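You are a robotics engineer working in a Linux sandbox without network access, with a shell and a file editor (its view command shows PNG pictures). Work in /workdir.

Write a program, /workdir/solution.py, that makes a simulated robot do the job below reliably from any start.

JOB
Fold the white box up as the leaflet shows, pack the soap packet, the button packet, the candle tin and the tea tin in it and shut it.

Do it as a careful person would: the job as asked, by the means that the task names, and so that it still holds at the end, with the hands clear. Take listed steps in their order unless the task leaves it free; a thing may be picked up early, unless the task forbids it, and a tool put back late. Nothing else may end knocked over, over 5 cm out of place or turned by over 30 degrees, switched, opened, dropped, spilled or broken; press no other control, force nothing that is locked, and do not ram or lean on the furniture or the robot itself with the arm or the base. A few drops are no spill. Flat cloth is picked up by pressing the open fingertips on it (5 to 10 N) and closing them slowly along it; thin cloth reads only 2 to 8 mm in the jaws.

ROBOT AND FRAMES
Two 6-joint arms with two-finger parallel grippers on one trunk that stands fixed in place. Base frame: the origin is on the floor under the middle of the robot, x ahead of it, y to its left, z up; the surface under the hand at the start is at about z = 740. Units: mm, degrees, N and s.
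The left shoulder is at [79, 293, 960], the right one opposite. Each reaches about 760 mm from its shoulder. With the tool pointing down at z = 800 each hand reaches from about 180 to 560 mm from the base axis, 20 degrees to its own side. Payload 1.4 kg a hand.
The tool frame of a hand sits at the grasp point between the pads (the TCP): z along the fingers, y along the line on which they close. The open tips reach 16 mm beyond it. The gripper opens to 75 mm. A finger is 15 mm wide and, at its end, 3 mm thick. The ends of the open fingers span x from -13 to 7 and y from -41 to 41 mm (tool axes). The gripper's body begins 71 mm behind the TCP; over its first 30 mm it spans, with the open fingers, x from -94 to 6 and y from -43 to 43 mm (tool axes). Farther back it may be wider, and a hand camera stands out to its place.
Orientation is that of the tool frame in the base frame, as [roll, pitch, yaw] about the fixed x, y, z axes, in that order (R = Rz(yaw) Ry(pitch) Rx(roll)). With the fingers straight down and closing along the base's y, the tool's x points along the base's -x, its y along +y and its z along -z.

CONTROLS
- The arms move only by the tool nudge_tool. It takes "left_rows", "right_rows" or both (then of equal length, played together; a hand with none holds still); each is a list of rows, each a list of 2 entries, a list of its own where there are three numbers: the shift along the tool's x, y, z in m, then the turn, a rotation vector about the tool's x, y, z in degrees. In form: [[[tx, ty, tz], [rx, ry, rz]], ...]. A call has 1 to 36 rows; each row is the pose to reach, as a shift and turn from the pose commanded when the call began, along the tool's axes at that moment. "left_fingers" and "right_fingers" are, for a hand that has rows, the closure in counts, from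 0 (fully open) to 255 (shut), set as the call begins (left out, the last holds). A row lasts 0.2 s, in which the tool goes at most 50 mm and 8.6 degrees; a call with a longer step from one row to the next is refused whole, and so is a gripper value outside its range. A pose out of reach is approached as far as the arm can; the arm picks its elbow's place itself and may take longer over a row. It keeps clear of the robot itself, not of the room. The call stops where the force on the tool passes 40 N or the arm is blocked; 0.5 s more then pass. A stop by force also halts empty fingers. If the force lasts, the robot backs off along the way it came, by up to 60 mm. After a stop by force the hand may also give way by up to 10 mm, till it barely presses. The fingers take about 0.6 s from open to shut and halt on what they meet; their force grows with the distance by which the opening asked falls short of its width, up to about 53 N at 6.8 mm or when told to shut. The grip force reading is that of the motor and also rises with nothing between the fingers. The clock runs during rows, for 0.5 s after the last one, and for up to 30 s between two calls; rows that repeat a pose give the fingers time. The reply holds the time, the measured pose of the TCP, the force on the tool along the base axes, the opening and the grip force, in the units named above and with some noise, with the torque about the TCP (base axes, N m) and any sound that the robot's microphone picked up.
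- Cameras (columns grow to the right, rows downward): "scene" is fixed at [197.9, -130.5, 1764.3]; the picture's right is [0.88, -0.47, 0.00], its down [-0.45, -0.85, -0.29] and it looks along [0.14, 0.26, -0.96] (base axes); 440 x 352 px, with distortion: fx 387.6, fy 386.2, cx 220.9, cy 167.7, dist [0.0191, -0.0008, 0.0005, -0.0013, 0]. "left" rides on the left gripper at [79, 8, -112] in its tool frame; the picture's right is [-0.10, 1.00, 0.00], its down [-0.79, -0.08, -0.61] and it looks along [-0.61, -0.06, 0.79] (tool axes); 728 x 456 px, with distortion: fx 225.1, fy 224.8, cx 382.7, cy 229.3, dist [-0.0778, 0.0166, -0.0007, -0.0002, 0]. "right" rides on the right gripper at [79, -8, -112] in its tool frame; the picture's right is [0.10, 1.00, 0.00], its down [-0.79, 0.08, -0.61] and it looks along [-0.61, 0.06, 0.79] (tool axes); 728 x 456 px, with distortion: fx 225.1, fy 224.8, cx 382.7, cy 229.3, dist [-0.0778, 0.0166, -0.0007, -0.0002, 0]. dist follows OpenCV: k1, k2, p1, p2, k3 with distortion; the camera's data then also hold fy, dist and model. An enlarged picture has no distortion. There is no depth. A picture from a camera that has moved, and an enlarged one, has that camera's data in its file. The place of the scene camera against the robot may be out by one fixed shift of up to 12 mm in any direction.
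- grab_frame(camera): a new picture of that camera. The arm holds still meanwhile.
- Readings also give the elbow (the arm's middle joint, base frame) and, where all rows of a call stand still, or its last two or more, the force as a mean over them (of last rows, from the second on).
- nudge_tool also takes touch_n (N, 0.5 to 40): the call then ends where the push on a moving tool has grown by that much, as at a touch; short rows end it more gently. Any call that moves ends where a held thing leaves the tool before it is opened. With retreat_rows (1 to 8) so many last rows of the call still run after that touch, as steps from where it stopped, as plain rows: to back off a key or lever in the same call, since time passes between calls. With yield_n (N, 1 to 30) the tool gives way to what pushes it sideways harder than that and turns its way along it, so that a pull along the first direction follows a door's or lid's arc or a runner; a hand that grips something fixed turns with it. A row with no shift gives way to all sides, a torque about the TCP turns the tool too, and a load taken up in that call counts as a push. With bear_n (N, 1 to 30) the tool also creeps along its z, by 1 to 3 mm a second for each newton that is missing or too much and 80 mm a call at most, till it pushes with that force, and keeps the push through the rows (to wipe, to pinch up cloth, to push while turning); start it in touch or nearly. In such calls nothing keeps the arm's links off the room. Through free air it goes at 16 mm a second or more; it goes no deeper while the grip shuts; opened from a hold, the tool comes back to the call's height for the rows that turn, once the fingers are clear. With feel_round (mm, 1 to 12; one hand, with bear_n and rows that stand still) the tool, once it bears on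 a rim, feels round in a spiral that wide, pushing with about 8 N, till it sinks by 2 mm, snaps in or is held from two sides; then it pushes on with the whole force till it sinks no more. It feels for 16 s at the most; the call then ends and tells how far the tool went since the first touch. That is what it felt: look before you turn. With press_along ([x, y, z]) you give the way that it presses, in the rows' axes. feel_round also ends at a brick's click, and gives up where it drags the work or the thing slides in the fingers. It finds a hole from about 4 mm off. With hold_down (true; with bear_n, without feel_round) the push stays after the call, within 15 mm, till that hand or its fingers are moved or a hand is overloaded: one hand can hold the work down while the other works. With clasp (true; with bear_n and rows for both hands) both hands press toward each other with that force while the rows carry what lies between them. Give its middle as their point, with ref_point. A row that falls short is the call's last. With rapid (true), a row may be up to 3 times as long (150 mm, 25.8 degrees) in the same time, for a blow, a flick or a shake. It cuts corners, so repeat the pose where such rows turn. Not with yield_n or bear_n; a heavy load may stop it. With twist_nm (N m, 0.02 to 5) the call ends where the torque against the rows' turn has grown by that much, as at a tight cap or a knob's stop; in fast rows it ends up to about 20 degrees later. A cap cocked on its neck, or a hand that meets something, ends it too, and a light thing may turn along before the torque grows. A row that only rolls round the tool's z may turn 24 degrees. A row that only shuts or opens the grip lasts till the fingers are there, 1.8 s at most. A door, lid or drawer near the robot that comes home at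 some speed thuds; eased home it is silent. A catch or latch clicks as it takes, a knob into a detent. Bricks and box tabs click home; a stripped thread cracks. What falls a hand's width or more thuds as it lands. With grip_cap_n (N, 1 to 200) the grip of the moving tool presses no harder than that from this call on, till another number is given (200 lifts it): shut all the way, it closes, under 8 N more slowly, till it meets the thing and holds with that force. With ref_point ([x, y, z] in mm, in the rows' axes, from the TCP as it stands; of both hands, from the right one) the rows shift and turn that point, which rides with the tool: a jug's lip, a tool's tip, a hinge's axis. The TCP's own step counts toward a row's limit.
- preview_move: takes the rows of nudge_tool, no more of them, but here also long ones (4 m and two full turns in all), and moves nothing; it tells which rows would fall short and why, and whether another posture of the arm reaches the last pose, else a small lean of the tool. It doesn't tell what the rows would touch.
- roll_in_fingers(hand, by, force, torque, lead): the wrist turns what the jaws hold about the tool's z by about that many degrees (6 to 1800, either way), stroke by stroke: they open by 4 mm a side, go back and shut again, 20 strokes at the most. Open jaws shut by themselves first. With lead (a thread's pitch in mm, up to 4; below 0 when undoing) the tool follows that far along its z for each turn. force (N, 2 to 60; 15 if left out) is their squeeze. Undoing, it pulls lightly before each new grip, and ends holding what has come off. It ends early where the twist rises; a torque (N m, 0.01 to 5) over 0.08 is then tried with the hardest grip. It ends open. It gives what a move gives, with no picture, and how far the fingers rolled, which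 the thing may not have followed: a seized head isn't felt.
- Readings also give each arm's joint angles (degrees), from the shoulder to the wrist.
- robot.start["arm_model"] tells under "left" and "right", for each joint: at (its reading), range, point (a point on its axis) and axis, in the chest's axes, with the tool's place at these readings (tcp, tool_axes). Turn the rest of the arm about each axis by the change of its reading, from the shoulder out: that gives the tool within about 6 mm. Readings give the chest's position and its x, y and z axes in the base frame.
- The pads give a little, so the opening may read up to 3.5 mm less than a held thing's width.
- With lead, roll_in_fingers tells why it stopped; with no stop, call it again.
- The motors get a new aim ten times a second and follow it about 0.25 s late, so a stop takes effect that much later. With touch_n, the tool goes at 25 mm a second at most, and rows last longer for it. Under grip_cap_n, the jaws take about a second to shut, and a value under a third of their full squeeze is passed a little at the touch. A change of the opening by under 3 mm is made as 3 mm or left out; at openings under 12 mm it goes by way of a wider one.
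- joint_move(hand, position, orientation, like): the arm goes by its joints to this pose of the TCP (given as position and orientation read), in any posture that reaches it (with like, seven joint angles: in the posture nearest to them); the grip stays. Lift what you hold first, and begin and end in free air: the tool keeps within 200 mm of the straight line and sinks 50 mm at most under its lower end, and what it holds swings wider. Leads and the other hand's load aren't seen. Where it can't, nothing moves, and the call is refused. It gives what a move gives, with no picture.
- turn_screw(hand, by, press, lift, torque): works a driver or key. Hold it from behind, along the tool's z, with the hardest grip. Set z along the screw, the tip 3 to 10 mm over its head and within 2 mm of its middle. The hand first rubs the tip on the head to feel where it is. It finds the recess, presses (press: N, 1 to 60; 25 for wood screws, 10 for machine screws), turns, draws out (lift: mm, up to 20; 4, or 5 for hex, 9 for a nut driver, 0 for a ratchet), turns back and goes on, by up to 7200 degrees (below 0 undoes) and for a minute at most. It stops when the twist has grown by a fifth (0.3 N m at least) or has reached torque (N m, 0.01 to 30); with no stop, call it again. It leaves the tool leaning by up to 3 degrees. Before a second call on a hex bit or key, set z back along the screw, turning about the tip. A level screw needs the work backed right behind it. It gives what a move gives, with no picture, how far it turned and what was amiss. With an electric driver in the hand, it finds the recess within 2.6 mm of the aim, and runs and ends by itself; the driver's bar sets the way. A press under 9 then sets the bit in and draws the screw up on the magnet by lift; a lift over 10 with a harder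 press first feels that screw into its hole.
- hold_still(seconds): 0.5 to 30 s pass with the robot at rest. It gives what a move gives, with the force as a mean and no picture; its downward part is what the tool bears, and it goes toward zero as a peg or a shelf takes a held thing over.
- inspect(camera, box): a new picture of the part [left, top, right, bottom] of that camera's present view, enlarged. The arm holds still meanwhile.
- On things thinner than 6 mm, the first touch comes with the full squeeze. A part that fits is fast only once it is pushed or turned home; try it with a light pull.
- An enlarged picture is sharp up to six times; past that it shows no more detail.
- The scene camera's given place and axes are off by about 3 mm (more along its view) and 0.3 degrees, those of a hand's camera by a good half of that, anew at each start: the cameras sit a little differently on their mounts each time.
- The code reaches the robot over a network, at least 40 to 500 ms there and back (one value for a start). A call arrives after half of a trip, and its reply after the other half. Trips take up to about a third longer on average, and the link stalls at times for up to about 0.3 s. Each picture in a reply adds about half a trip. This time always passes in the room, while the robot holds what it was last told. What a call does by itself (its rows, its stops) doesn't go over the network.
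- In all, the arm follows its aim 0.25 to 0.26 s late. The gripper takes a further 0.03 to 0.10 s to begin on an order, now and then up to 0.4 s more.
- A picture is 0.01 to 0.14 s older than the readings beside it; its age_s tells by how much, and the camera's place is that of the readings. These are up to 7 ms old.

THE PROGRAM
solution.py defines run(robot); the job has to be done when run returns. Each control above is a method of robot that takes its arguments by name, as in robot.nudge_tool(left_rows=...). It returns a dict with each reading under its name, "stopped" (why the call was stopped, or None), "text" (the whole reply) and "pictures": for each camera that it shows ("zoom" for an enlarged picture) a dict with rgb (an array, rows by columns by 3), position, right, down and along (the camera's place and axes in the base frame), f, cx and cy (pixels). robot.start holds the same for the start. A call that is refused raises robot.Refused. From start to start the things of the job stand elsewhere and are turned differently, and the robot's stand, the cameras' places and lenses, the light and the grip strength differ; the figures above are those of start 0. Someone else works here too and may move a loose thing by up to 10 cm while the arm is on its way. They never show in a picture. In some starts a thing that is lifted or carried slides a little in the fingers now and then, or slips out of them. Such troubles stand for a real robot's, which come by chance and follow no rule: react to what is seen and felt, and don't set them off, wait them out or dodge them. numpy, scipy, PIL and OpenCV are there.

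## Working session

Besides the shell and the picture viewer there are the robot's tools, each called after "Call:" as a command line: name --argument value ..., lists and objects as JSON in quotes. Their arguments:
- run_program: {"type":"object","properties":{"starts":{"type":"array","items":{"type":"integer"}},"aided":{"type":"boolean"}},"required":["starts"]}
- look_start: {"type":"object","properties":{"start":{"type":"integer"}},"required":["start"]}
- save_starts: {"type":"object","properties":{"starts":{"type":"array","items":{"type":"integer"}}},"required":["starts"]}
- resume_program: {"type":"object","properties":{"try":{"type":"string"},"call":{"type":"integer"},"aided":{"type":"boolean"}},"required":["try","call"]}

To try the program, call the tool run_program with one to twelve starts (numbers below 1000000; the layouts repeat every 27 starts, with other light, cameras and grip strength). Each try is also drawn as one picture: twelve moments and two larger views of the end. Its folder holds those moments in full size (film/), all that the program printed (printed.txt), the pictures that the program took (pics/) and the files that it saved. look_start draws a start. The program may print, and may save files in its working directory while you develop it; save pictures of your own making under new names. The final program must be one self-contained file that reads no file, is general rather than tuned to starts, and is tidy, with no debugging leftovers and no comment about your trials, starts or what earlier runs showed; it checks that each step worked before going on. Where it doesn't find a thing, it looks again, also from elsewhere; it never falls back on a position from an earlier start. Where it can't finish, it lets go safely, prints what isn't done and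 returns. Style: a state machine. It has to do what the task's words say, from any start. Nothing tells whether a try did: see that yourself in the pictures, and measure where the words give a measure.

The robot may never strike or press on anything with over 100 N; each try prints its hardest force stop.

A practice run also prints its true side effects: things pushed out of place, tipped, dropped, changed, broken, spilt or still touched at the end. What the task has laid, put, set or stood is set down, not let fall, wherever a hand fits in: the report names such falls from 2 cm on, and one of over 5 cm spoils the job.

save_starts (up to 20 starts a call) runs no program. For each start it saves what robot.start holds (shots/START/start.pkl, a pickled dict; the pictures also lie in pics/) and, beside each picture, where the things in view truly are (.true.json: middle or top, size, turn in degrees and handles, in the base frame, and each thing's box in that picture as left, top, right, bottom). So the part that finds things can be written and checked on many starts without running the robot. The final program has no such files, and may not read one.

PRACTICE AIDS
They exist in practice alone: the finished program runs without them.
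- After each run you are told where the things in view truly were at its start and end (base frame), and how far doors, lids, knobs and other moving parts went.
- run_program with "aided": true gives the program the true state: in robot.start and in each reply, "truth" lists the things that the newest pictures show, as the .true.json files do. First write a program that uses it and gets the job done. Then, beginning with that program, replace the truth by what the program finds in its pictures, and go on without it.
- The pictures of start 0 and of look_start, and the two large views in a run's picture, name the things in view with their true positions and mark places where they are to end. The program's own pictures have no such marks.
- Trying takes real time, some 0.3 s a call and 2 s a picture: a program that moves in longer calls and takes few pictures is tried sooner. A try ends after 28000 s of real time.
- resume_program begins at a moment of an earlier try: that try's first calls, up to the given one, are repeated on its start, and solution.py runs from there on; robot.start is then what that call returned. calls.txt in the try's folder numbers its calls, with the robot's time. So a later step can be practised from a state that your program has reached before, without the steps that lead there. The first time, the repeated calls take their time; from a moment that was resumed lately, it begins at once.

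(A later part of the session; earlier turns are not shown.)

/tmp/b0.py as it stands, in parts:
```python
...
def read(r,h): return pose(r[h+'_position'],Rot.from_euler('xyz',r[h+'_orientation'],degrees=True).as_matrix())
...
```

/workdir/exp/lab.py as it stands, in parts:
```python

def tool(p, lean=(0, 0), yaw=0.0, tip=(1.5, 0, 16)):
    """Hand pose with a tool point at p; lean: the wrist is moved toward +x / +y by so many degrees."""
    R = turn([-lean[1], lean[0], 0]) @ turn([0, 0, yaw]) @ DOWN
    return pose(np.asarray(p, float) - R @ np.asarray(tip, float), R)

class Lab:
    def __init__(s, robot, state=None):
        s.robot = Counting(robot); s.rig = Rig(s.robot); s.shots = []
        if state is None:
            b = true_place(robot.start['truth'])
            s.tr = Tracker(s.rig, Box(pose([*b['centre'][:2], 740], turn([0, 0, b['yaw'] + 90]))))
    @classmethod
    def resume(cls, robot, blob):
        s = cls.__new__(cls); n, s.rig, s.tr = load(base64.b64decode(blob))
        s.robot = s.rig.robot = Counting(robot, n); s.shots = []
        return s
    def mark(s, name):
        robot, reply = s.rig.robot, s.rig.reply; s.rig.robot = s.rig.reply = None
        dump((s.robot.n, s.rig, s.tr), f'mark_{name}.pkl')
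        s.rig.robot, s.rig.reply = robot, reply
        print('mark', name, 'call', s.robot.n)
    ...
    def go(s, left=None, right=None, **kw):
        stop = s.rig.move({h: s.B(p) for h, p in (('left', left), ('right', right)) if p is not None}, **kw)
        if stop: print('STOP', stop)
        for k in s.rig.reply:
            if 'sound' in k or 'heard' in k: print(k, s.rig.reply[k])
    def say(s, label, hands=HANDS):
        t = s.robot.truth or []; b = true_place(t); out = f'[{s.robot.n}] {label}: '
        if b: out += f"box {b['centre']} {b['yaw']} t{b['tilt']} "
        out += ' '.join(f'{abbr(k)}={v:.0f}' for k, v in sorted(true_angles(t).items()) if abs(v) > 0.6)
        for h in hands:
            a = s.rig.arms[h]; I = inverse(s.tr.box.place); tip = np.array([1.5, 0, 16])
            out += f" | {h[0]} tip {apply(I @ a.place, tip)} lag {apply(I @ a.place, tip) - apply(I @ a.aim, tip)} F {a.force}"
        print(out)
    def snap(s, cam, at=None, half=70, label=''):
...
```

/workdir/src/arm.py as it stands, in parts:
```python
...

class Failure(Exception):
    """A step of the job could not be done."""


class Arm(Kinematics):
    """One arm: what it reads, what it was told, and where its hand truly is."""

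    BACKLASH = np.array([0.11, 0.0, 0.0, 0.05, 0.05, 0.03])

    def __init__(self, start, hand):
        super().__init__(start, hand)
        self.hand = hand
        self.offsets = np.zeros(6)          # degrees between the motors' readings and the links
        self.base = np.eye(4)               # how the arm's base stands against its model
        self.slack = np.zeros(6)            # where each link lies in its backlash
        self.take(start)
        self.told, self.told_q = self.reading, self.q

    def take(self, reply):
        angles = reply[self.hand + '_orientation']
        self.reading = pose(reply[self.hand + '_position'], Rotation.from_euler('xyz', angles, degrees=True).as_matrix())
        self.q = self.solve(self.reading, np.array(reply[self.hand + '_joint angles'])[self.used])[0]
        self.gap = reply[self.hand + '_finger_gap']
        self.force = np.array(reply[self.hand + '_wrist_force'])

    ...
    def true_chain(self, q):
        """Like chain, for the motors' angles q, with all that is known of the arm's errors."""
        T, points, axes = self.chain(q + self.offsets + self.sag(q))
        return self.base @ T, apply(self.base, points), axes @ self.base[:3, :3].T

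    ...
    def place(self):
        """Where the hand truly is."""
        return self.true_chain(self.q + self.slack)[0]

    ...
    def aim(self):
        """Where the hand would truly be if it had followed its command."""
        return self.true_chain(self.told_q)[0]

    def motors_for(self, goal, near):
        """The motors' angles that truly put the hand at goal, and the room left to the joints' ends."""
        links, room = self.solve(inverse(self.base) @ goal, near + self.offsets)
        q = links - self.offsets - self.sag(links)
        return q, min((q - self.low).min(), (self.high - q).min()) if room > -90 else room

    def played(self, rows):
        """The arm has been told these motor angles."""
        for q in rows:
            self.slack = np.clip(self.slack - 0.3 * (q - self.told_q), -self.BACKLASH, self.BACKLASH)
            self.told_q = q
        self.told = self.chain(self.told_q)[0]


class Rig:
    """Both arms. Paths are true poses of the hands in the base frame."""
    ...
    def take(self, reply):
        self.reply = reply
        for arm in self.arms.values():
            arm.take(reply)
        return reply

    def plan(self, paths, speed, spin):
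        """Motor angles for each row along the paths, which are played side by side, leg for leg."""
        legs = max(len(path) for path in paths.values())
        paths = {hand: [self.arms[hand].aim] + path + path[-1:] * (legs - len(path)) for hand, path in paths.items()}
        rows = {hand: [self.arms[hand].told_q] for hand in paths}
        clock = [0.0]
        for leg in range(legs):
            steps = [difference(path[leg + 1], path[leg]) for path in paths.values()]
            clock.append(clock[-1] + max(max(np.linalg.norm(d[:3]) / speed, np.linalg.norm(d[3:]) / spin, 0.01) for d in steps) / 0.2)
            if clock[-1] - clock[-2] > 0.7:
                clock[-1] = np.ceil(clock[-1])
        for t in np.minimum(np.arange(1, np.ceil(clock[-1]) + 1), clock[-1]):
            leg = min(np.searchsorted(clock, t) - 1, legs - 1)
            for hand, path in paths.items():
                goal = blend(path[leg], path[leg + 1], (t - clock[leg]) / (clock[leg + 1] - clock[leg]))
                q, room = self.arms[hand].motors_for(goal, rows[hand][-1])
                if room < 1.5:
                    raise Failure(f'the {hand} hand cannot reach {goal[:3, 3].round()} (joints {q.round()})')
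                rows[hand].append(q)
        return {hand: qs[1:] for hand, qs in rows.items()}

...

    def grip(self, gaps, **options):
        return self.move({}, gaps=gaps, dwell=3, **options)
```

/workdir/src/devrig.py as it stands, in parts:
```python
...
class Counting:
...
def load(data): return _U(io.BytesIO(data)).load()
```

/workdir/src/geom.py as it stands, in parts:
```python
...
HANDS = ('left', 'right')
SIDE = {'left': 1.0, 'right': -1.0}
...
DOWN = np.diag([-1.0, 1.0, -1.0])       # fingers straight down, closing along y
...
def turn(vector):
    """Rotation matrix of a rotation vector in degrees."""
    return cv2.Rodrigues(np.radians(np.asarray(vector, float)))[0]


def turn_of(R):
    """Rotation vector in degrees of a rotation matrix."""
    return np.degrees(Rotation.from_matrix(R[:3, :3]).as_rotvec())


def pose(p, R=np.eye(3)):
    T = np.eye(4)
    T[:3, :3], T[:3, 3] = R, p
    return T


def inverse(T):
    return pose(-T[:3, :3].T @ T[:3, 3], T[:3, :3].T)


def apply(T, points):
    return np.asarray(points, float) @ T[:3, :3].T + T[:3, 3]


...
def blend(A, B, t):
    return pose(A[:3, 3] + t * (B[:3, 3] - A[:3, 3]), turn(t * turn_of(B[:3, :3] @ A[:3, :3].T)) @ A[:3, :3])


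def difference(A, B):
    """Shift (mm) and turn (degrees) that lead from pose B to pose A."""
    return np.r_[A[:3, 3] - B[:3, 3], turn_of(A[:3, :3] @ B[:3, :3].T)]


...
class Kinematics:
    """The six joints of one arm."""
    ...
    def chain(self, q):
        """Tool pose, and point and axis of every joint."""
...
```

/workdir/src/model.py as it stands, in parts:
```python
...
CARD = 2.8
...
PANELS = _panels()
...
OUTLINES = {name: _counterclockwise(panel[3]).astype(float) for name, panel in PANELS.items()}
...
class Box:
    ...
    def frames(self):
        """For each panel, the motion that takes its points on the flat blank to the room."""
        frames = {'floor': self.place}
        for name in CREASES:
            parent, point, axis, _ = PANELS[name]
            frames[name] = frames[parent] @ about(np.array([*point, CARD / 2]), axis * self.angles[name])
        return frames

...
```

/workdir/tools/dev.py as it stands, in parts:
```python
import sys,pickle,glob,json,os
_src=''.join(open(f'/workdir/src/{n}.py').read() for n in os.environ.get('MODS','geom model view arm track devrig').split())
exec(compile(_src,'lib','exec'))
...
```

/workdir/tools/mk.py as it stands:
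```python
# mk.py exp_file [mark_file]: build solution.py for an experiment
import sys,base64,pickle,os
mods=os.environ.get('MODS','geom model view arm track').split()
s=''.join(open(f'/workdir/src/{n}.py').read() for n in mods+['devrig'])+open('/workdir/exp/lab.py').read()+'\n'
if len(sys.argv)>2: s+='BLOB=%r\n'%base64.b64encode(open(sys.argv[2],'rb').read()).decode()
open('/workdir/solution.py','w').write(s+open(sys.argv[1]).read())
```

```bash
cd /workdir; cat > /tmp/a.py <<'EOF'
exec(open('/workdir/tools/dev.py').read())
np.set_printoptions(precision=2,suppress=True)
log,start=pickle.load(open('runs/014_start20/log.pkl','rb'))
for hand in HANDS:
    k=Kinematics(start,hand); D=[];TAU=[]
    prev=None
    for tag,h,q,tq,F,T,t in log:
        if h!=hand: continue
        P,pts,ax=k.chain(q)
        tau=np.einsum('ni,ni->n',ax,np.cross((P[:3,3]-pts)/1000,F)+T)
        D.append(q-tq);TAU.append(tau)
        if tag.startswith('free') : print(tag,'move',(tq-prev) if prev is not None else '', 'lag',q-tq,'tau',tau)
        prev=tq
    D=np.array(D);TAU=np.array(TAU)
    for j in range(6):
        A=np.c_[np.radians(D[:,j]),np.ones(len(D))]; c=np.linalg.lstsq(A,TAU[:,j],rcond=None)[0]
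        print(hand,j,'K',c,'res',(TAU[:,j]-A@c).std().round(3),'range',D[:,j].min().round(2),D[:,j].max().round(2))
    print(k.points,k.axes,k.low,k.high,k.at)
EOF
python3 /tmp/a.py
```

```text
free30 move  lag [-0.37  0.46 -0.5   0.55 -0.58 -0.29] tau [-0.36 -0.26 -0.12  0.01  0.02  0.  ]
free3 move [ 0.38 -0.37  2.38 -2.67 -0.21  0.32] lag [-0.28  0.35 -0.12  0.29 -0.45 -0.33] tau [ 0.09  0.15  0.25  0.1  -0.04 -0.06]
free10 move [-1.33  2.5   0.5  -5.03 -1.82  0.34] lag [ 0.06 -0.5   0.01  0.15  0.14 -0.22] tau [ 0.03 -0.13  0.08  0.09 -0.04  0.02]
free2 move [ 0.66 -0.89  0.78 -0.35  1.59  0.63] lag [-0.35  0.25 -0.17  0.21 -0.39 -0.16] tau [-0.02  0.2  -0.24 -0.16  0.08  0.02]
free6 move [-2.41  0.83 -0.9  -0.55 -2.19 -0.16] lag [ 0.21 -0.52  0.58  0.1   0.24  0.02] tau [ 0.37  0.35  1.03  0.52 -0.17 -0.08]
free30 move [  7.78   7.41 -28.42  47.93   6.91 -13.79] lag [-0.21 -0.64  0.75 -0.56 -0.23  0.02] tau [-0.22  0.01  0.22  0.19  0.09 -0.05]
free1 move [-0.08 -0.23 -0.03 -0.07 -0.18  0.19] lag [-0.12 -0.35  0.31 -0.3  -0.12 -0.05] tau [ 0.12 -0.03  0.02  0.03 -0.04  0.01]
free30 move [-15.83   6.58  -3.48   1.67 -18.62   2.26] lag [ 0.11 -0.21 -0.11  0.2   0.39 -0.11] tau [ 0.34 -0.07  0.43  0.36 -0.08 -0.06]
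free3 move [-0.17  0.66  0.47 -1.35 -1.04  0.78] lag [ 0.12 -0.22 -0.35  0.19  0.35 -0.21] tau [ 0.18  0.08 -0.5  -0.4   0.02  0.08]
free10 move [ 0.21 -3.64  8.11 -4.96  0.38  0.77] lag [ 0.    0.16 -0.07  0.23  0.12 -0.15] tau [-0.37 -0.35 -0.95 -0.57  0.06  0.05]
free2 move [-0.51  0.43 -0.48  0.29 -0.78 -0.93] lag [ 0.23 -0.19  0.41 -0.17  0.23  0.29] tau [ 0.01 -0.35 -0.25  0.02 -0.09  0.1 ]
free6 move [-0.91  0.76 -1.78  3.03  1.21  0.79] lag [ 0.2  -0.74  1.01 -0.64 -0.31  0.03] tau [ 0.57 -0.06  0.34  0.27 -0.27 -0.  ]
free30 move [ 19.63 -13.73   5.26 -16.13  28.07 -37.8 ] lag [-0.04  0.24 -0.09  0.06  0.06  0.52] tau [-0.09 -0.19 -0.78 -0.54 -0.02  0.03]
free1 move [-0.27  0.07  0.28 -0.54 -0.68 -0.02] lag [ 0.09  0.29 -0.    0.06  0.19  0.24] tau [-0.09 -0.12 -0.49 -0.33  0.03 -0.02]
left 0 K [64.46  0.1 ] res 0.323 range -1.45 0.23
left 1 K [67.61 -0.02] res 0.594 range -3.45 0.46
left 2 K [62.76 -0.26] res 0.4 range -1.33 1.01
left 3 K [12.69 -0.01] res 0.313 range -0.97 5.02
left 4 K [10.73 -0.03] res 0.14 range -3.44 0.39
left 5 K [5.7  0.01] res 0.048 range -0.33 0.82
[[  60.   300.   919.1]
 [  76.8  289.2  960. ]
 [ 148.   243.6 1210.1]
 [ 359.7  107.8 1190.9]
 [ 392.4   86.9 1116.6]
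 [ 358.7  108.3 1081.7]] [[ 0.    0.   -1.  ]
 [ 0.54  0.84  0.  ]
 [ 0.54  0.84  0.  ]
 [ 0.54  0.84  0.  ]
 [ 0.84 -0.54 -0.01]
 [ 0.01 -0.    1.  ]] [-148.  -88.    2.  -88.    2. -118.] [173. 118. 175.  88. 178. 118.] [32.67 18.68 89.44 72.45 89.8  32.46]
free30 move  lag [ 0.29  0.59 -0.51  0.17  0.16 -0.23] tau [-0.23  0.   -0.84 -0.67  0.08  0.08]
free3 move [ 0.15  0.16  0.12 -0.78 -0.96 -0.23] lag [ 0.12  0.12  0.14 -0.14  0.32  0.13] tau [-0.05  0.05  0.19  0.1   0.05 -0.02]
free10 move [-0.56 -0.55  2.18 -0.36 -1.24 -1.8 ] lag [ 0.15  0.28 -0.36  0.17  0.43  0.3 ] tau [-0.51 -0.18 -1.02 -0.72  0.17  0.06]
free2 move [ 0.39  1.36 -2.26  1.96  0.16 -0.66] lag [-0.05 -0.58  0.16  0.12  0.27  0.23] tau [ 0.32  0.26  0.6   0.32 -0.02 -0.03]
free6 move [ 0.03 -3.32  4.7  -3.78 -0.99  1.06] lag [-0.14  0.17 -0.03  0.09  0.26 -0.09] tau [-0.28  0.01 -0.98 -0.75  0.16  0.05]
free30 move [ 12.18 -32.4   36.97 -37.3   16.14 -37.01] lag [-0.46  0.43 -0.75  1.14 -0.32  0.1 ] tau [-0.03 -0.19 -0.52 -0.25  0.01 -0.02]
free1 move [ 0.62  0.   -0.05 -0.16  0.57  0.74] lag [-0.2   0.23 -0.49  0.81 -0.1  -0.18] tau [-0.04  0.18  0.26  0.12  0.04 -0.05]
free30 move [  3.34  20.77 -32.41  44.07   0.99  -3.3 ] lag [-0.17 -0.44  0.35 -0.06 -0.32  0.3 ] tau [ 0.09  0.32  0.57  0.24 -0.01  0.02]
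free3 move [ 0.12 -0.72  0.15  0.48  1.12 -0.26] lag [-0.07  0.21  0.1   0.04 -0.16  0.11] tau [-0.18  0.08 -0.01 -0.07  0.08 -0.02]
free10 move [-2.37  1.23 -4.57  5.81 -1.87 -5.62] lag [-0.05 -0.36  0.26 -0.23  0.17 -0.  ] tau [-0.18  0.29  0.34  0.05  0.18 -0.02]
free2 move [ 0.6  -0.73  1.11 -0.82  0.6   0.56] lag [-0.38  0.34 -0.57  0.42 -0.2  -0.27] tau [-0.   -0.19 -0.15  0.02 -0.02 -0.01]
free6 move [ 1.86 -2.02  2.37 -0.31 -0.95  1.21] lag [-0.22  0.26 -0.11  0.06  0.11 -0.16] tau [-0.14  0.27 -0.04 -0.25  0.13 -0.02]
free30 move [  0.07  19.72 -22.99   0.99   1.77  10.93] lag [ 0.   -0.25  0.11 -0.07 -0.03 -0.4 ] tau [ 0.3   0.26  0.96  0.71 -0.11 -0.01]
free1 move [-0.06 -0.31  0.07  0.2  -0.02  0.32] lag [-0.18 -0.04  0.04 -0.07  0.08 -0.25] tau [-0.07 -0.25 -0.92 -0.69  0.   -0.02]
right 0 K [65.96  0.01] res 0.294 range -1.91 0.29
right 1 K [70.66 -0.09] res 0.54 range -3.67 0.59
right 2 K [71.58 -0.05] res 0.444 range -1.8 0.35
right 3 K [11.17 -0.11] res 0.356 range -0.23 6.3
right 4 K [12.13  0.  ] res 0.111 range -3.37 0.43
right 5 K [5.21 0.03] res 0.051 range -0.4 1.01
[[  60.  -300.   919.1]
 [  79.4 -295.   960. ]
 [ 128.2 -282.6 1219.1]
 [ 371.2 -220.5 1192.1]
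 [ 409.8 -210.7 1118.3]
 [ 371.6 -220.2 1082.8]] [[ 0.    0.    1.  ]
 [-0.25  0.97  0.  ]
 [-0.25  0.97  0.  ]
 [-0.25  0.97  0.  ]
 [-0.97 -0.25 -0.  ]
 [ 0.    0.01 -1.  ]] [-148.  -88.    2.  -88.    2. -118.] [173. 118. 175.  88. 178. 118.] [14.32 11.01 98.9  69.84 89.7  14.25]
```

```bash
cd /workdir; python3 - <<'EOF'
s=open('src/arm.py').read()
s=s.replace("""    BACKLASH = np.array([0.11, 0.0, 0.0, 0.05, 0.05, 0.03])
""","""    BACKLASH = np.array([0.11, 0.0, 0.0, 0.05, 0.05, 0.03])
    STIFFNESS = np.radians([72.0, 72.0, 72.0, 10.5, 10.5, 7.0])     # N m for a degree
""")
s=s.replace("""        self.told, self.told_q = self.reading, self.q
""","""        self.told, self.told_q = self.reading, self.q
        self.strain = np.zeros(6)           # degrees of the command that only serve to push
""")
s=s.replace("""        return self.true_chain(self.told_q)[0]
""","""        return self.true_chain(self.told_q - self.strain)[0]

    def strain_for(self, q, force, tip):
        \"\"\"How far the command must lie beyond q for a point of the tool to push with a force.\"\"\"
        T, points, axes = self.true_chain(q)
        return np.einsum('ni,ni->n', axes, np.cross((apply(T, tip) - points) / 1000, force)) / self.STIFFNESS
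""")
a=s.index("    def plan("); b=s.index("    def grip(")
s=s[:a]+'''    def plan(self, paths, speed, spin, pushes):
        """Motor angles and strain for each row along the paths, which are played side by side, leg for leg."""
        legs = max(len(path) for path in paths.values())
        paths = {hand: [self.arms[hand].aim] + path + path[-1:] * (legs - len(path)) for hand, path in paths.items()}
        strains = {}
        for hand, path in paths.items():
            arm, forces = self.arms[hand], pushes.get(hand, (np.zeros(3), TIP))
            forces, tip, q = np.broadcast_to(forces[0], (legs, 3)), forces[1], arm.told_q - arm.strain
            strains[hand] = [arm.strain]
            for goal, force in zip(path[1:], forces):
                q = arm.motors_for(goal, q)[0] if force.any() else q
                strains[hand].append(arm.strain_for(q, force, tip))
        clock = [0.0]
        for leg in range(legs):
            time = 0.01
            for hand, path in paths.items():
                d, more = difference(path[leg + 1], path[leg]), np.abs(strains[hand][leg + 1] - strains[hand][leg]).max()
                time = max(time, np.linalg.norm(d[:3]) / speed, np.linalg.norm(d[3:]) / spin + more / 10.0)
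            clock.append(clock[-1] + time / 0.2)
            if clock[-1] - clock[-2] > 0.7:
                clock[-1] = np.ceil(clock[-1])
        rows = {hand: [(self.arms[hand].told_q - self.arms[hand].strain, None)] for hand in paths}
        for t in np.minimum(np.arange(1, np.ceil(clock[-1]) + 1), clock[-1]):
            leg = min(np.searchsorted(clock, t) - 1, legs - 1)
            part = (t - clock[leg]) / (clock[leg + 1] - clock[leg])
            for hand, path in paths.items():
                goal = blend(path[leg], path[leg + 1], part)
                q, room = self.arms[hand].motors_for(goal, rows[hand][-1][0])
                if room < 1.5:
                    raise Failure(f'the {hand} hand cannot reach {goal[:3, 3].round()} (joints {q.round()})')
                rows[hand].append((q, (1 - part) * strains[hand][leg] + part * strains[hand][leg + 1]))
        return {hand: qs[1:] for hand, qs in rows.items()}

    def move(self, paths, speed=150.0, spin=35.0, gaps=None, dwell=0, pushes=None, **options):
        """Move the hands through their poses (mm/s, degrees/s); gaps are the openings (mm) to set at the beginning."""
        paths = {hand: path if isinstance(path, list) else [path] for hand, path in paths.items()}
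        for hand, gap in (gaps or {}).items():
            paths.setdefault(hand, [self.arms[hand].aim])
            options[hand + '_fingers'] = int(round(np.clip(255 * (1 - gap / 75), 0, 255)))
        rows = {hand: qs + qs[-1:] * dwell for hand, qs in self.plan(paths, speed, spin, pushes or {}).items()}
        count = len(next(iter(rows.values())))
        for first in range(0, count, 36):
            for hand, qs in rows.items():
                arm = self.arms[hand]
                steps = [inverse(arm.told) @ arm.chain(q + strain)[0] for q, strain in qs[first:first + 36]]
                options[hand + '_rows'] = [[(T[:3, 3] / 1000).tolist(), turn_of(T).tolist()] for T in steps]
            self.take(self.robot.nudge_tool(**options))
            for hand, qs in rows.items():
                arm = self.arms[hand]
                arm.played([(arm.q, np.zeros(6))] if self.reply['stopped'] else qs[first:first + 36])
            if self.reply['stopped']:
                return self.reply['stopped']
        return None

'''+s[b:]
s=s.replace("""        for q in rows:
            self.slack = np.clip(self.slack - 0.3 * (q - self.told_q), -self.BACKLASH, self.BACKLASH)
            self.told_q = q
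""","""        for q, self.strain in rows:
            self.slack = np.clip(self.slack - 0.3 * (q + self.strain - self.told_q), -self.BACKLASH, self.BACKLASH)
            self.told_q = q + self.strain
""")
s=s.replace("class Failure(","TIP = np.array([1.5, 0.0, 16.0])        # between the fingers' ends\n\n\nclass Failure(")
open('src/arm.py','w').write(s)
s=open('exp/lab.py').read()
s=s.replace("""        stop = s.rig.move(""","""        if 'pushes' in kw: kw['pushes'] = {h: (np.array(f, float) @ s.tr.box.place[:3, :3].T, t) for h, (f, t) in kw['pushes'].items()}
        stop = s.rig.move(""")
s=s.replace("""        s.robot = s.rig.robot = Counting(robot, n); s.shots = []
""","""        s.robot = s.rig.robot = Counting(robot, n); s.shots = []
        for a in s.rig.arms.values(): a.strain = getattr(a, 'strain', np.zeros(6))
""")
s=s.replace("tip = np.array([1.5, 0, 16])\n","tip = np.array(s.tips.get(h, TIP))\n").replace("class Lab:\n","class Lab:\n    tips = {}\n")
s=s.replace("""lag {apply(I @ a.place, tip) - apply(I @ a.aim, tip)} F""","""lag {apply(I @ a.place, tip) - apply(I @ a.aim, tip)} rot {difference(a.place, a.aim)[3:]} F""")
open('exp/lab.py','w').write(s)
EOF
cat > exp/e6.py <<'EOF'
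def run(robot):
    L=Lab.resume(robot,BLOB)
    G=40; tilt=12; tip=(1.5,G/2,16); L.tips['right']=tip
    P=lambda u,z: tool((u,-117,z),(-tilt,0),90,tip=tip)
    print('outer finger check', apply(P(0,0),[1.5,G/2,16]), apply(P(0,0),[1.5,-G/2,16]))
    L.go(left=tool((0,30,30),(0,20)),right=P(-133,30),gaps={'left':0,'right':G})
    L.go(left=tool((0,30,2),(0,20)),right=P(-133,0),speed=40)
    L.go(left=tool((0,30,2),(0,20)),right=P(-133,0),pushes={'left':((0,0,-18),TIP),'right':((0,0,-1),tip)},dwell=1); L.say('down')
    L.mark('down')
    for f in (2,4):
        L.go(right=P(-126,0),speed=20,pushes={'right':((f,0,-1),tip)},dwell=1); L.say(f'push{f}',['right'])
    L.snap('right',(-120,-120,5),30)
    for th in (3,6,10,15,20,30,40,50,60):
        c,s=np.cos(np.radians(th)),np.sin(np.radians(th))
        L.go(right=P(-65.7-60.4*c,60.4*s),speed=20,pushes={'right':((4*c+1*s,0,-4*s+1*c),tip)},dwell=1); L.say(f'  th{th}',['right'])
        if th in (10,30,60): L.snap('right',(-100,-120,20),50)
    L.mark('up')
    L.go(right=P(-140,50),speed=40,dwell=1); L.say('off',['right']); L.snap('right',(-100,-120,20),50)
    L.robot.hold_still(seconds=5); L.say('wait',[])
EOF
python3 tools/mk.py exp/e6.py runs/014_start20/mark_cal.pkl
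```

```text
(no output)
```

Call:
resume_program --try "014_start20" --call 18 --aided true

```text
start 20: the program ran to its end; ended at 57 s after 21 calls; force stops 0; side effects: flat box is still touched; picture: runs/015_start20/film.png
truly, at the start (base frame, mm): white box middle [367.0, -48.0, 741.0], turned -92.0 degrees; soap packet middle [405.0, 237.0, 749.0], turned 151.0 degrees; white box inside top [369.0, -48.0, 743.0], turned -92.0 degrees; button packet middle [279.0, -283.0, 749.0], turned 14.0 degrees; candle tin middle [323.0, 162.0, 750.0], turned -76.0 degrees; tea tin middle [466.0, -270.0, 750.0], turned -94.0 degrees; white box left front ear middle [277.0, 75.0, 741.0], turned to -0.0 degrees (shut 90.0, open 0.0); white box right side middle [363.0, -168.0, 741.0], turned to 0.0 degrees (shut 90.0, open 0.0); white box left side middle [372.0, 72.0, 741.0], turned to 0.0 degrees (shut 90.0, open 0.0); white box right front ear middle [268.0, -165.0, 741.0], turned to -0.0 degrees (shut 90.0, open 0.0); white box right back ear middle [455.0, -171.0, 741.0], turned to 0.0 degrees (shut 90.0, open 0.0); white box front wall middle [275.0, -45.0, 741.0], turned to -0.0 degrees (shut 90.0, open 0.0); white box left back ear middle [464.0, 68.0, 741.0], turned to 0.0 degrees (shut 90.0, open 0.0); white box wall top middle [248.0, -44.0, 741.0], turned to -0.0 degrees (shut 90.0, open 0.0); white box inner wall middle [221.0, -43.0, 741.0], turned to -0.0 degrees (shut 90.0, open 0.0); white box back wall middle [460.0, -52.0, 741.0], turned to -0.0 degrees (shut 90.0, open 0.0)
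truly, at the end (base frame, mm): white box middle [368.0, -48.0, 741.0], turned -92.0 degrees; soap packet middle [405.0, 237.0, 749.0], turned 151.0 degrees; white box inside top [369.0, -48.0, 743.0], turned -92.0 degrees; button packet middle [279.0, -283.0, 749.0], turned 14.0 degrees; candle tin middle [323.0, 162.0, 750.0], turned -76.0 degrees; tea tin middle [466.0, -270.0, 750.0], turned -94.0 degrees; white box right front ear middle [272.0, -165.0, 754.0], turned to 25.2 degrees (shut 90.0, open 0.0); white box left side middle [372.0, 72.0, 741.0], turned to 0.0 degrees (shut 90.0, open 0.0); white box back wall middle [461.0, -51.0, 741.0], turned to 0.0 degrees (shut 90.0, open 0.0); white box front wall middle [275.0, -45.0, 741.0], turned to -0.0 degrees (shut 90.0, open 0.0); white box left back ear middle [464.0, 69.0, 741.0], turned to 0.0 degrees (shut 90.0, open 0.0); white box wall top middle [248.0, -44.0, 742.0], turned to -0.0 degrees (shut 90.0, open 0.0); white box left front ear middle [277.0, 75.0, 742.0], turned to -0.0 degrees (shut 90.0, open 0.0); white box inner wall middle [222.0, -43.0, 742.0], turned to -0.0 degrees (shut 90.0, open 0.0); white box right side middle [364.0, -168.0, 741.0], turned to 0.0 degrees (shut 90.0, open 0.0); white box right back ear middle [456.0, -171.0, 742.0], turned to 0.0 degrees (shut 90.0, open 0.0)
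truly, parts that move: white box left front ear turns from 90 (shut) to 0 (open) degrees: -0 at the start, -0 to -0 on the way, -0 at the end; white box right side turns from 90 (shut) to 0 (open) degrees: 0 at the start, 0 to 0 on the way, 0 at the end; white box left side turns from 90 (shut) to 0 (open) degrees: 0 at the start, 0 to 0 on the way, 0 at the end; white box right front ear turns from 90 (shut) to 0 (open) degrees: -0 at the start, -0 to 54.3 on the way, 25.2 at the end; white box right back ear turns from 90 (shut) to 0 (open) degrees: 0 at the start, 0 to 0 on the way, 0 at the end; white box front wall turns from 90 (shut) to 0 (open) degrees: -0 at the start, -0 to -0 on the way, -0 at the end; white box left back ear turns from 90 (shut) to 0 (open) degrees: 0 at the start, 0 to 0 on the way, 0 at the end; white box wall top turns from 90 (shut) to 0 (open) degrees: -0 at the start, -0 to -0 on the way, -0 at the end
outer finger check [   0. -117.    0.] [  39.1 -117.     8.3]
[21] down: box [367.0, -48.0, 741.0] -92.0 t0  | l tip [ 1.8 33.3  1.3] lag [ 1.7  3.4 -0.7] rot [ 0.6 -0.4 -0.1] F [ 1.2  1.2 21.7] | r tip [-132.9 -116.8    1.4] lag [0.2 0.3 1.4] rot [ 0.3  0.2 -0.4] F [ 0.  -0.6  1.2]
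mark down call 21
[22] push2: box [367.0, -48.0, 741.0] -92.0 t0  | r tip [-125.2 -115.9    1.7] lag [1.  1.3 1.7] rot [-0.  -0.4  0.2] F [-2.1  0.4  2.6]
[23] push4: box [367.0, -48.0, 741.0] -92.0 t0  | r tip [-124.1 -116.3    2. ] lag [2.  0.8 2. ] rot [-0.  -0.6  0.2] F [-3.5 -0.3  1. ]
[25]   th3: box [367.0, -48.0, 741.0] -92.0 t0 RFE=2 | r tip [-123.5 -116.     4. ] lag [2.7 1.2 0.8] rot [-0.1 -0.5  0.3] F [-2.4  0.1 -2. ]
[26]   th6: box [368.0, -48.0, 741.0] -92.0 t0 RFE=4 | r tip [-123.5 -116.1    6.5] lag [2.4 1.1 0.3] rot [-0.2 -0.5  0.3] F [-3.8 -0.6 -1.5]
[27]   th10: box [368.0, -48.0, 741.0] -92.0 t0 RFE=8 | r tip [-123.  -116.2   10.7] lag [2.3 1.  0.2] rot [-0.3 -0.6  0.4] F [-2.5  0.7 -0.7]
[29]   th15: box [368.0, -48.0, 741.0] -92.0 t0 RFE=11 | r tip [-122.4 -116.5   13.7] lag [ 1.8  0.6 -1.9] rot [-0.3 -0.7  0.3] F [-3.8  0.2 -1.4]
[30]   th20: box [368.0, -48.0, 741.0] -92.0 t0 RFE=17 | r tip [-120.7 -116.6   19.3] lag [ 1.9  0.5 -1.3] rot [-0.3 -0.6  0.3] F [-4.7  0.   0.2]
[31]   th30: box [368.0, -48.0, 741.0] -92.0 t0 RFE=27 | r tip [-117.  -116.7   29.2] lag [ 1.2  0.5 -1. ] rot [-0.3 -0.4  0.3] F [-3.   0.5  0.5]
[33]   th40: box [368.0, -48.0, 741.0] -92.0 t0 RFE=36 | r tip [-112.  -116.9   37.2] lag [ 0.1  0.3 -1.6] rot [ 0.  -0.4  0.4] F [-4.5  0.2  1.1]
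[34]   th50: box [368.0, -48.0, 741.0] -92.0 t0 RFE=45 | r tip [-105.8 -117.    44.5] lag [-1.1  0.2 -1.8] rot [-0.   0.4  0.4] F [-4.   0.2  1.4]
[35]   th60: box [368.0, -48.0, 741.0] -92.0 t0 RFE=54 | r tip [ -98.8 -117.    50.6] lag [-2.8  0.2 -1.7] rot [0.  0.3 0.4] F [-3.9  0.1  2. ]
mark up call 36
[37] off: box [368.0, -48.0, 741.0] -92.0 t0 RFE=25 | r tip [-139.6 -117.7   50.1] lag [ 0.5 -0.5  0.1] rot [-0.1 -0.1  0.1] F [ 1.   1.  -1.1]
[39] wait: box [368.0, -48.0, 741.0] -92.0 t0 RFE=25
```

```bash
cd /workdir
cat > exp/e7.py <<'EOF'
def run(robot):
    L=Lab.resume(robot,BLOB)
    G=75; tip=(1.5,G/2,16); L.tips['right']=tip
    P=lambda u,z,tilt=12: tool((u,-120,z),(-tilt,0),90,tip=tip)
    def at(th,r=45,off=1.4):
        c,s=np.cos(np.radians(th)),np.sin(np.radians(th))
        return P(-65.7-r*c-off*s,1.4+r*s-off*c, 12 if th<80 else 12-(th-80)*0.6), np.array([s,0,c])
    L.go(right=P(-140,50),speed=40,gaps={'right':G},dwell=2); L.go(right=P(-135,12),speed=60)
    L.snap('right',(-100,-120,20),60)
    last=30
    for goal,hold in ((70,0),(90,0),(90,20),(90,0),(105,0),(120,0),(120,20),(140,0)):
        ths=list(np.arange(last,goal,10.0))+[goal]
        L.go(right=[at(t)[0] for t in ths],speed=40,pushes={'right':([at(t)[1]*2.2*min(1,(t-last)/29) for t in ths],tip)},dwell=2); L.say(f'goal{goal}',['right'])
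        if hold: L.robot.hold_still(seconds=hold); L.say('  held',[])
        last=goal-45
        ths=list(np.arange(goal,last,-10.0))+[last]
        L.go(right=[at(t)[0] for t in ths],speed=60,dwell=2); L.say('  off',[])
    L.robot.hold_still(seconds=30); L.say('wait',[]); L.snap('right',(-80,-120,20),60)
EOF
python3 tools/mk.py exp/e7.py runs/015_start20/mark_up.pkl
```

```text
(no output)
```

Call:
resume_program --try "015_start20" --call 36 --aided true

```text
start 20: the program ran to its end; ended at 171 s after 23 calls; force stops 0; side effects: flat box is still touched; flat box right front ear is still touched; picture: runs/016_start20/film.png
truly, at the start (base frame, mm): white box middle [367.0, -48.0, 741.0], turned -92.0 degrees; soap packet middle [405.0, 237.0, 749.0], turned 151.0 degrees; white box inside top [369.0, -48.0, 743.0], turned -92.0 degrees; button packet middle [279.0, -283.0, 749.0], turned 14.0 degrees; candle tin middle [323.0, 162.0, 750.0], turned -76.0 degrees; tea tin middle [466.0, -270.0, 750.0], turned -94.0 degrees; white box left front ear middle [277.0, 75.0, 741.0], turned to -0.0 degrees (shut 90.0, open 0.0); white box right side middle [363.0, -168.0, 741.0], turned to 0.0 degrees (shut 90.0, open 0.0); white box left side middle [372.0, 72.0, 741.0], turned to 0.0 degrees (shut 90.0, open 0.0); white box right front ear middle [268.0, -165.0, 741.0], turned to -0.0 degrees (shut 90.0, open 0.0); white box right back ear middle [455.0, -171.0, 741.0], turned to 0.0 degrees (shut 90.0, open 0.0); white box front wall middle [275.0, -45.0, 741.0], turned to -0.0 degrees (shut 90.0, open 0.0); white box left back ear middle [464.0, 68.0, 741.0], turned to 0.0 degrees (shut 90.0, open 0.0); white box wall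 top middle [248.0, -44.0, 741.0], turned to -0.0 degrees (shut 90.0, open 0.0); white box inner wall middle [221.0, -43.0, 741.0], turned to -0.0 degrees (shut 90.0, open 0.0); white box back wall middle [460.0, -52.0, 741.0], turned to -0.0 degrees (shut 90.0, open 0.0)
truly, at the end (base frame, mm): white box middle [368.0, -48.0, 741.0], turned -92.0 degrees; soap packet middle [405.0, 237.0, 749.0], turned 151.0 degrees; white box inside top [370.0, -48.0, 743.0], turned -92.0 degrees; button packet middle [279.0, -283.0, 749.0], turned 14.0 degrees; candle tin middle [323.0, 162.0, 750.0], turned -76.0 degrees; tea tin middle [466.0, -270.0, 750.0], turned -94.0 degrees; white box right front ear middle [300.0, -166.0, 771.0], turned to 92.5 degrees (shut 90.0, open 0.0); white box right side middle [364.0, -168.0, 741.0], turned to 0.0 degrees (shut 90.0, open 0.0); white box left side middle [372.0, 72.0, 741.0], turned to 0.0 degrees (shut 90.0, open 0.0); white box back wall middle [461.0, -51.0, 741.0], turned to 0.0 degrees (shut 90.0, open 0.0); white box front wall middle [275.0, -45.0, 741.0], turned to -0.0 degrees (shut 90.0, open 0.0); white box left back ear middle [464.0, 69.0, 742.0], turned to 0.0 degrees (shut 90.0, open 0.0); white box wall top middle [248.0, -44.0, 742.0], turned to -0.0 degrees (shut 90.0, open 0.0); white box left front ear middle [277.0, 75.0, 742.0], turned to -0.0 degrees (shut 90.0, open 0.0); white box right back ear middle [456.0, -171.0, 742.0], turned to 0.0 degrees (shut 90.0, open 0.0); white box inner wall middle [222.0, -44.0, 742.0], turned to -0.0 degrees (shut 90.0, open 0.0)
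truly, parts that move: white box left front ear turns from 90 (shut) to 0 (open) degrees: -0 at the start, -0 to -0 on the way, -0 at the end; white box right side turns from 90 (shut) to 0 (open) degrees: 0 at the start, 0 to 0.3 on the way, 0 at the end; white box left side turns from 90 (shut) to 0 (open) degrees: 0 at the start, 0 to 0 on the way, 0 at the end; white box right front ear turns from 90 (shut) to 0 (open) degrees: -0 at the start, -0 to 146.6 on the way, 92.5 at the end; white box right back ear turns from 90 (shut) to 0 (open) degrees: 0 at the start, 0 to 0 on the way, 0 at the end; white box front wall turns from 90 (shut) to 0 (open) degrees: -0 at the start, -0 to -0 on the way, -0 at the end; white box left back ear turns from 90 (shut) to 0 (open) degrees: 0 at the start, 0 to 0 on the way, 0 at the end; white box wall top turns from 90 (shut) to 0 (open) degrees: -0 at the start, -0 to -0 on the way, -0 at the end
[40] goal70: box [368.0, -48.0, 741.0] -92.0 t0 RFE=79 | r tip [ -74.6 -117.6   45.8] lag [7.9 2.5 2.7] rot [ 0.4 -1.9  0.3] F [-0.9 -0.6 -1.2]
[41]   off: box [368.0, -48.0, 741.0] -92.0 t0 RFE=41
[42] goal90: box [368.0, -48.0, 741.0] -92.0 t0 RFE=102 | r tip [ -56.1 -117.1   47.7] lag [11.1  3.   1.3] rot [ 0.5 -2.9  0.4] F [-1.9 -1.1 -0.7]
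[43]   off: box [368.0, -48.0, 741.0] -92.0 t0 RFE=54
[44] goal90: box [368.0, -48.0, 741.0] -92.0 t0 RFE=102 | r tip [ -55.8 -116.8   47.7] lag [11.5  3.4  1.3] rot [ 0.7 -2.9  0.2] F [-1.7  0.3  1. ]
[45]   held: box [368.0, -48.0, 741.0] -92.0 t0 RFE=103
[46]   off: box [368.0, -48.0, 741.0] -92.0 t0 RFE=60
[47] goal90: box [368.0, -48.0, 741.0] -92.0 t0 RFE=103 | r tip [ -54.9 -116.4   47.9] lag [12.4  3.8  1.5] rot [ 0.5 -3.1  0.3] F [-1.4 -1.6 -0.4]
[48]   off: box [368.0, -48.0, 741.0] -92.0 t0 RFE=60
[49] goal105: box [368.0, -48.0, 741.0] -92.0 t0 RFE=117 | r tip [ -43.3 -115.6   46.4] lag [12.3  4.5  1.2] rot [ 0.4 -3.1  0.3] F [-1.6 -0.1  0.3]
[50]   off: box [368.0, -48.0, 741.0] -92.0 t0 RFE=64
[51] goal120: box [368.0, -48.0, 741.0] -92.0 t0 RFE=133 | r tip [ -33.7 -117.9   38.1] lag [10.8  2.2 -3. ] rot [ 0.5 -2.9  0.8] F [-2.6 -0.1  1. ]
[52]   off: box [368.0, -48.0, 741.0] -92.0 t0 RFE=75
[53] goal120: box [368.0, -48.0, 741.0] -92.0 t0 RFE=133 | r tip [ -33.5 -117.4   38.4] lag [11.1  2.7 -2.7] rot [ 0.7 -2.7  0.6] F [-3.5 -1.7  0.4]
[54]   held: box [368.0, -48.0, 741.0] -92.0 t0 RFE=133
[55]   off: box [368.0, -48.0, 741.0] -92.0 t0 RFE=79
[56] goal140: box [368.0, -48.0, 741.0] -92.0 t0 RFE=147 | r tip [ -22.6 -116.8   31.8] lag [9.7 3.2 0.3] rot [ 0.9 -2.7  0.4] F [-3.6 -0.7  1.9]
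[57]   off: box [368.0, -48.0, 741.0] -92.0 t0 RFE=94
[58] wait: box [368.0, -48.0, 741.0] -92.0 t0 RFE=92
```

```bash
cd /workdir
cat > src/fold.py <<'EOF'


# ---------------------------------------------------------------- working on the box

def tool(p, lean=(0, 0), yaw=0.0, tip=TIP):
    """Hand pose with a point of the tool at p; lean moves the wrist toward +x and +y by so many degrees."""
    R = turn([-lean[1], lean[0], 0]) @ turn([0, 0, yaw]) @ DOWN
    return pose(np.asarray(p, float) - R @ np.asarray(tip, float), R)


class Crease:
    """A crease in the box frame, with its panel's direction and the way that it goes at any angle."""

    def __init__(self, box, name):
        parent, point, axis, _ = PANELS[name]
        frame = inverse(box.place) @ box.frames()[parent]
        self.point, self.axis = apply(frame, [*point, CARD / 2]), frame[:3, :3] @ axis
        self.up = frame[:3, 2]
        self.out = np.cross(self.up, self.axis)
        flat = OUTLINES[name] - point
        self.depth = (flat @ np.cross(Z, axis)[:2]).max()
        self.length = np.ptp(flat @ axis[:2])

    def along(self, angle):
        return turn(self.axis * angle) @ self.out

    def onward(self, angle):
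        return turn(self.axis * angle) @ self.up

    def at(self, angle, radius, behind=0.0):
        """A point on the panel's outer face, or so far behind it."""
        return self.point + radius * self.along(angle) - (CARD / 2 + behind) * self.onward(angle)

    def angle_of(self, point, behind=0.0):
        d = point - self.point
        x, y = d @ self.out, d @ self.up
        return (np.degrees(np.arctan2(y, x) + np.arcsin(min(1.0, (CARD / 2 + behind) / np.hypot(x, y)))) + 90) % 360 - 90
EOF
cat >> exp/lab.py <<'EOF'

BALL = np.array([1.5, 0, 13.0])
def hold(L, hand, u, v, lean, force=14.0, yaw=0):
    L.go(**{hand: [tool((u, v, 65), lean, yaw), tool((u, v, 12), lean, yaw)]}, gaps={hand: 0})
    L.go(**{hand: tool((u, v, 2), lean, yaw)}, speed=30)
    L.go(**{hand: tool((u, v, 2), lean, yaw)}, pushes={hand: ((0, 0, -force), TIP)}, dwell=1)
def unhold(L, hand, up=65):
    a = L.rig.arms[hand]
    L.rig.move({hand: a.aim}); L.rig.move({hand: pose([0, 0, up]) @ a.aim})
def tip_of(L, hand, tip): return apply(inverse(L.tr.box.place) @ L.rig.arms[hand].place, tip)
def lift_edge(L, hand, name, lean, yaw, push=5.0, top=50, slide=0.0, depth=None, G=60, verbose=False):
    c = Crease(L.tr.box, name); r = depth or c.depth
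    R = tool((0, 0, 0), lean, yaw)[:3, :3]
    tip = np.array([1.5, np.sign(R[:, 1] @ c.out) * G / 2, 16]); L.tips[hand] = tip
    P = lambda p: tool(p + slide * c.axis, lean, yaw, tip)
    edge = c.at(0, r); start = edge + 8 * c.out
    L.go(**{hand: [P(start + [0, 0, 60]), P(start + [0, 0, 10])]}, gaps={hand: G})
    L.go(**{hand: P(start)}, speed=30, pushes={hand: ((0, 0, -1.0), tip)}, dwell=1)
    L.go(**{hand: [P(edge), P(edge)]}, speed=20, pushes={hand: ([-1.5 * c.out - Z, -push * c.out - 0.7 * Z], tip)}, dwell=1); L.say(name + ' pushed', [hand])
    ths = np.arange(10, top + 1, 10.0)
    F = lambda t: -push * c.along(t) + c.onward(t) * 1.2 * c.length / r * np.radians(min(t, 6.6 + 0.4 * t))
    if verbose:
        for t in ths: L.go(**{hand: P(c.at(t, r))}, speed=20, pushes={hand: (F(t), tip)}, dwell=1); L.say(f'   {t}', [hand])
    else:
        L.go(**{hand: [P(c.at(t, r)) for t in ths]}, speed=20, pushes={hand: ([F(t) for t in ths], tip)}, dwell=1); L.say(name + ' lifted', [hand])
    L.go(**{hand: [P(c.at(top, r)), P(c.at(top, r) + (r - r * np.cos(np.radians(top)) + 14) * c.out)]}, speed=60); L.say(name + ' off', [])
def sweep(L, hand, name, lean, yaw, rest, goal, radius, slide=0.0, k=1.2, enter=None):
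    c = Crease(L.tr.box, name); L.tips[hand] = BALL
    P = lambda t: tool(c.at(t, radius, 4) + slide * c.axis, lean, yaw, BALL)
    F = lambda t: c.onward(t) * k * c.length / radius * np.radians(max(0, min(t - rest, 6.6 + 0.4 * t)))
    if enter is not None: L.go(**{hand: [tool(p + slide * c.axis, lean, yaw, BALL) for p in enter]}, gaps={hand: 0}, speed=100)
    ths = np.linspace(rest, goal, int((goal - rest) / 12) + 2)
    L.go(**{hand: [P(t) for t in ths]}, speed=50, pushes={hand: ([F(t) for t in ths], BALL)}, dwell=2)
    L.say(f'{name} swept to {goal}, reads {c.angle_of(tip_of(L, hand, BALL), 4):.0f}', [hand])
    back = 0.6 * (goal - 11) - 22
    L.go(**{hand: [P(t) for t in np.linspace(goal, back, 8)[1:]]}, speed=80, dwell=1); L.say(name + ' rests', [])
EOF
sed -i "s/'geom model view arm track'/'geom model view arm track fold'/" tools/mk.py; sed -i "s/'geom model view arm track devrig'/'geom model view arm track fold devrig'/" tools/dev.py
python3 - <<'EOF'
s=open('/workdir/exp/lab.py').read()
a=s.index('def tool('); b=s.index('class Lab')
open('/workdir/exp/lab.py','w').write(s[:a]+s[b:])
EOF
cat > exp/e8.py <<'EOF'
def run(robot):
    L=Lab.resume(robot,BLOB)
    for hand,other in (('right','left'),('left','right')):
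        s=SIDE[hand]; name=hand+' side'
        L.go(**{hand:tool((0,s*170,70),(0,s*12))})
        hold(L,other,0,-s*35,(0,-s*25))
        lift_edge(L,hand,name,(0,s*12),0,verbose=hand=='right')
        L.snap(hand)
        sweep(L,hand,name,(0,s*22),0,25,130,38,enter=[np.array([0,s*160,25]),np.array([0,s*158,7])])
        sweep(L,hand,name,(0,s*22),0,70,155,38)
        L.go(**{hand:tool((0,s*150,70),(0,s*12))}); L.snap(hand); L.snap(other)
        unhold(L,other)
    L.say('end',[]); L.mark('sides')
EOF
python3 tools/mk.py exp/e8.py runs/014_start20/mark_cal.pkl
```

```text
(no output)
```

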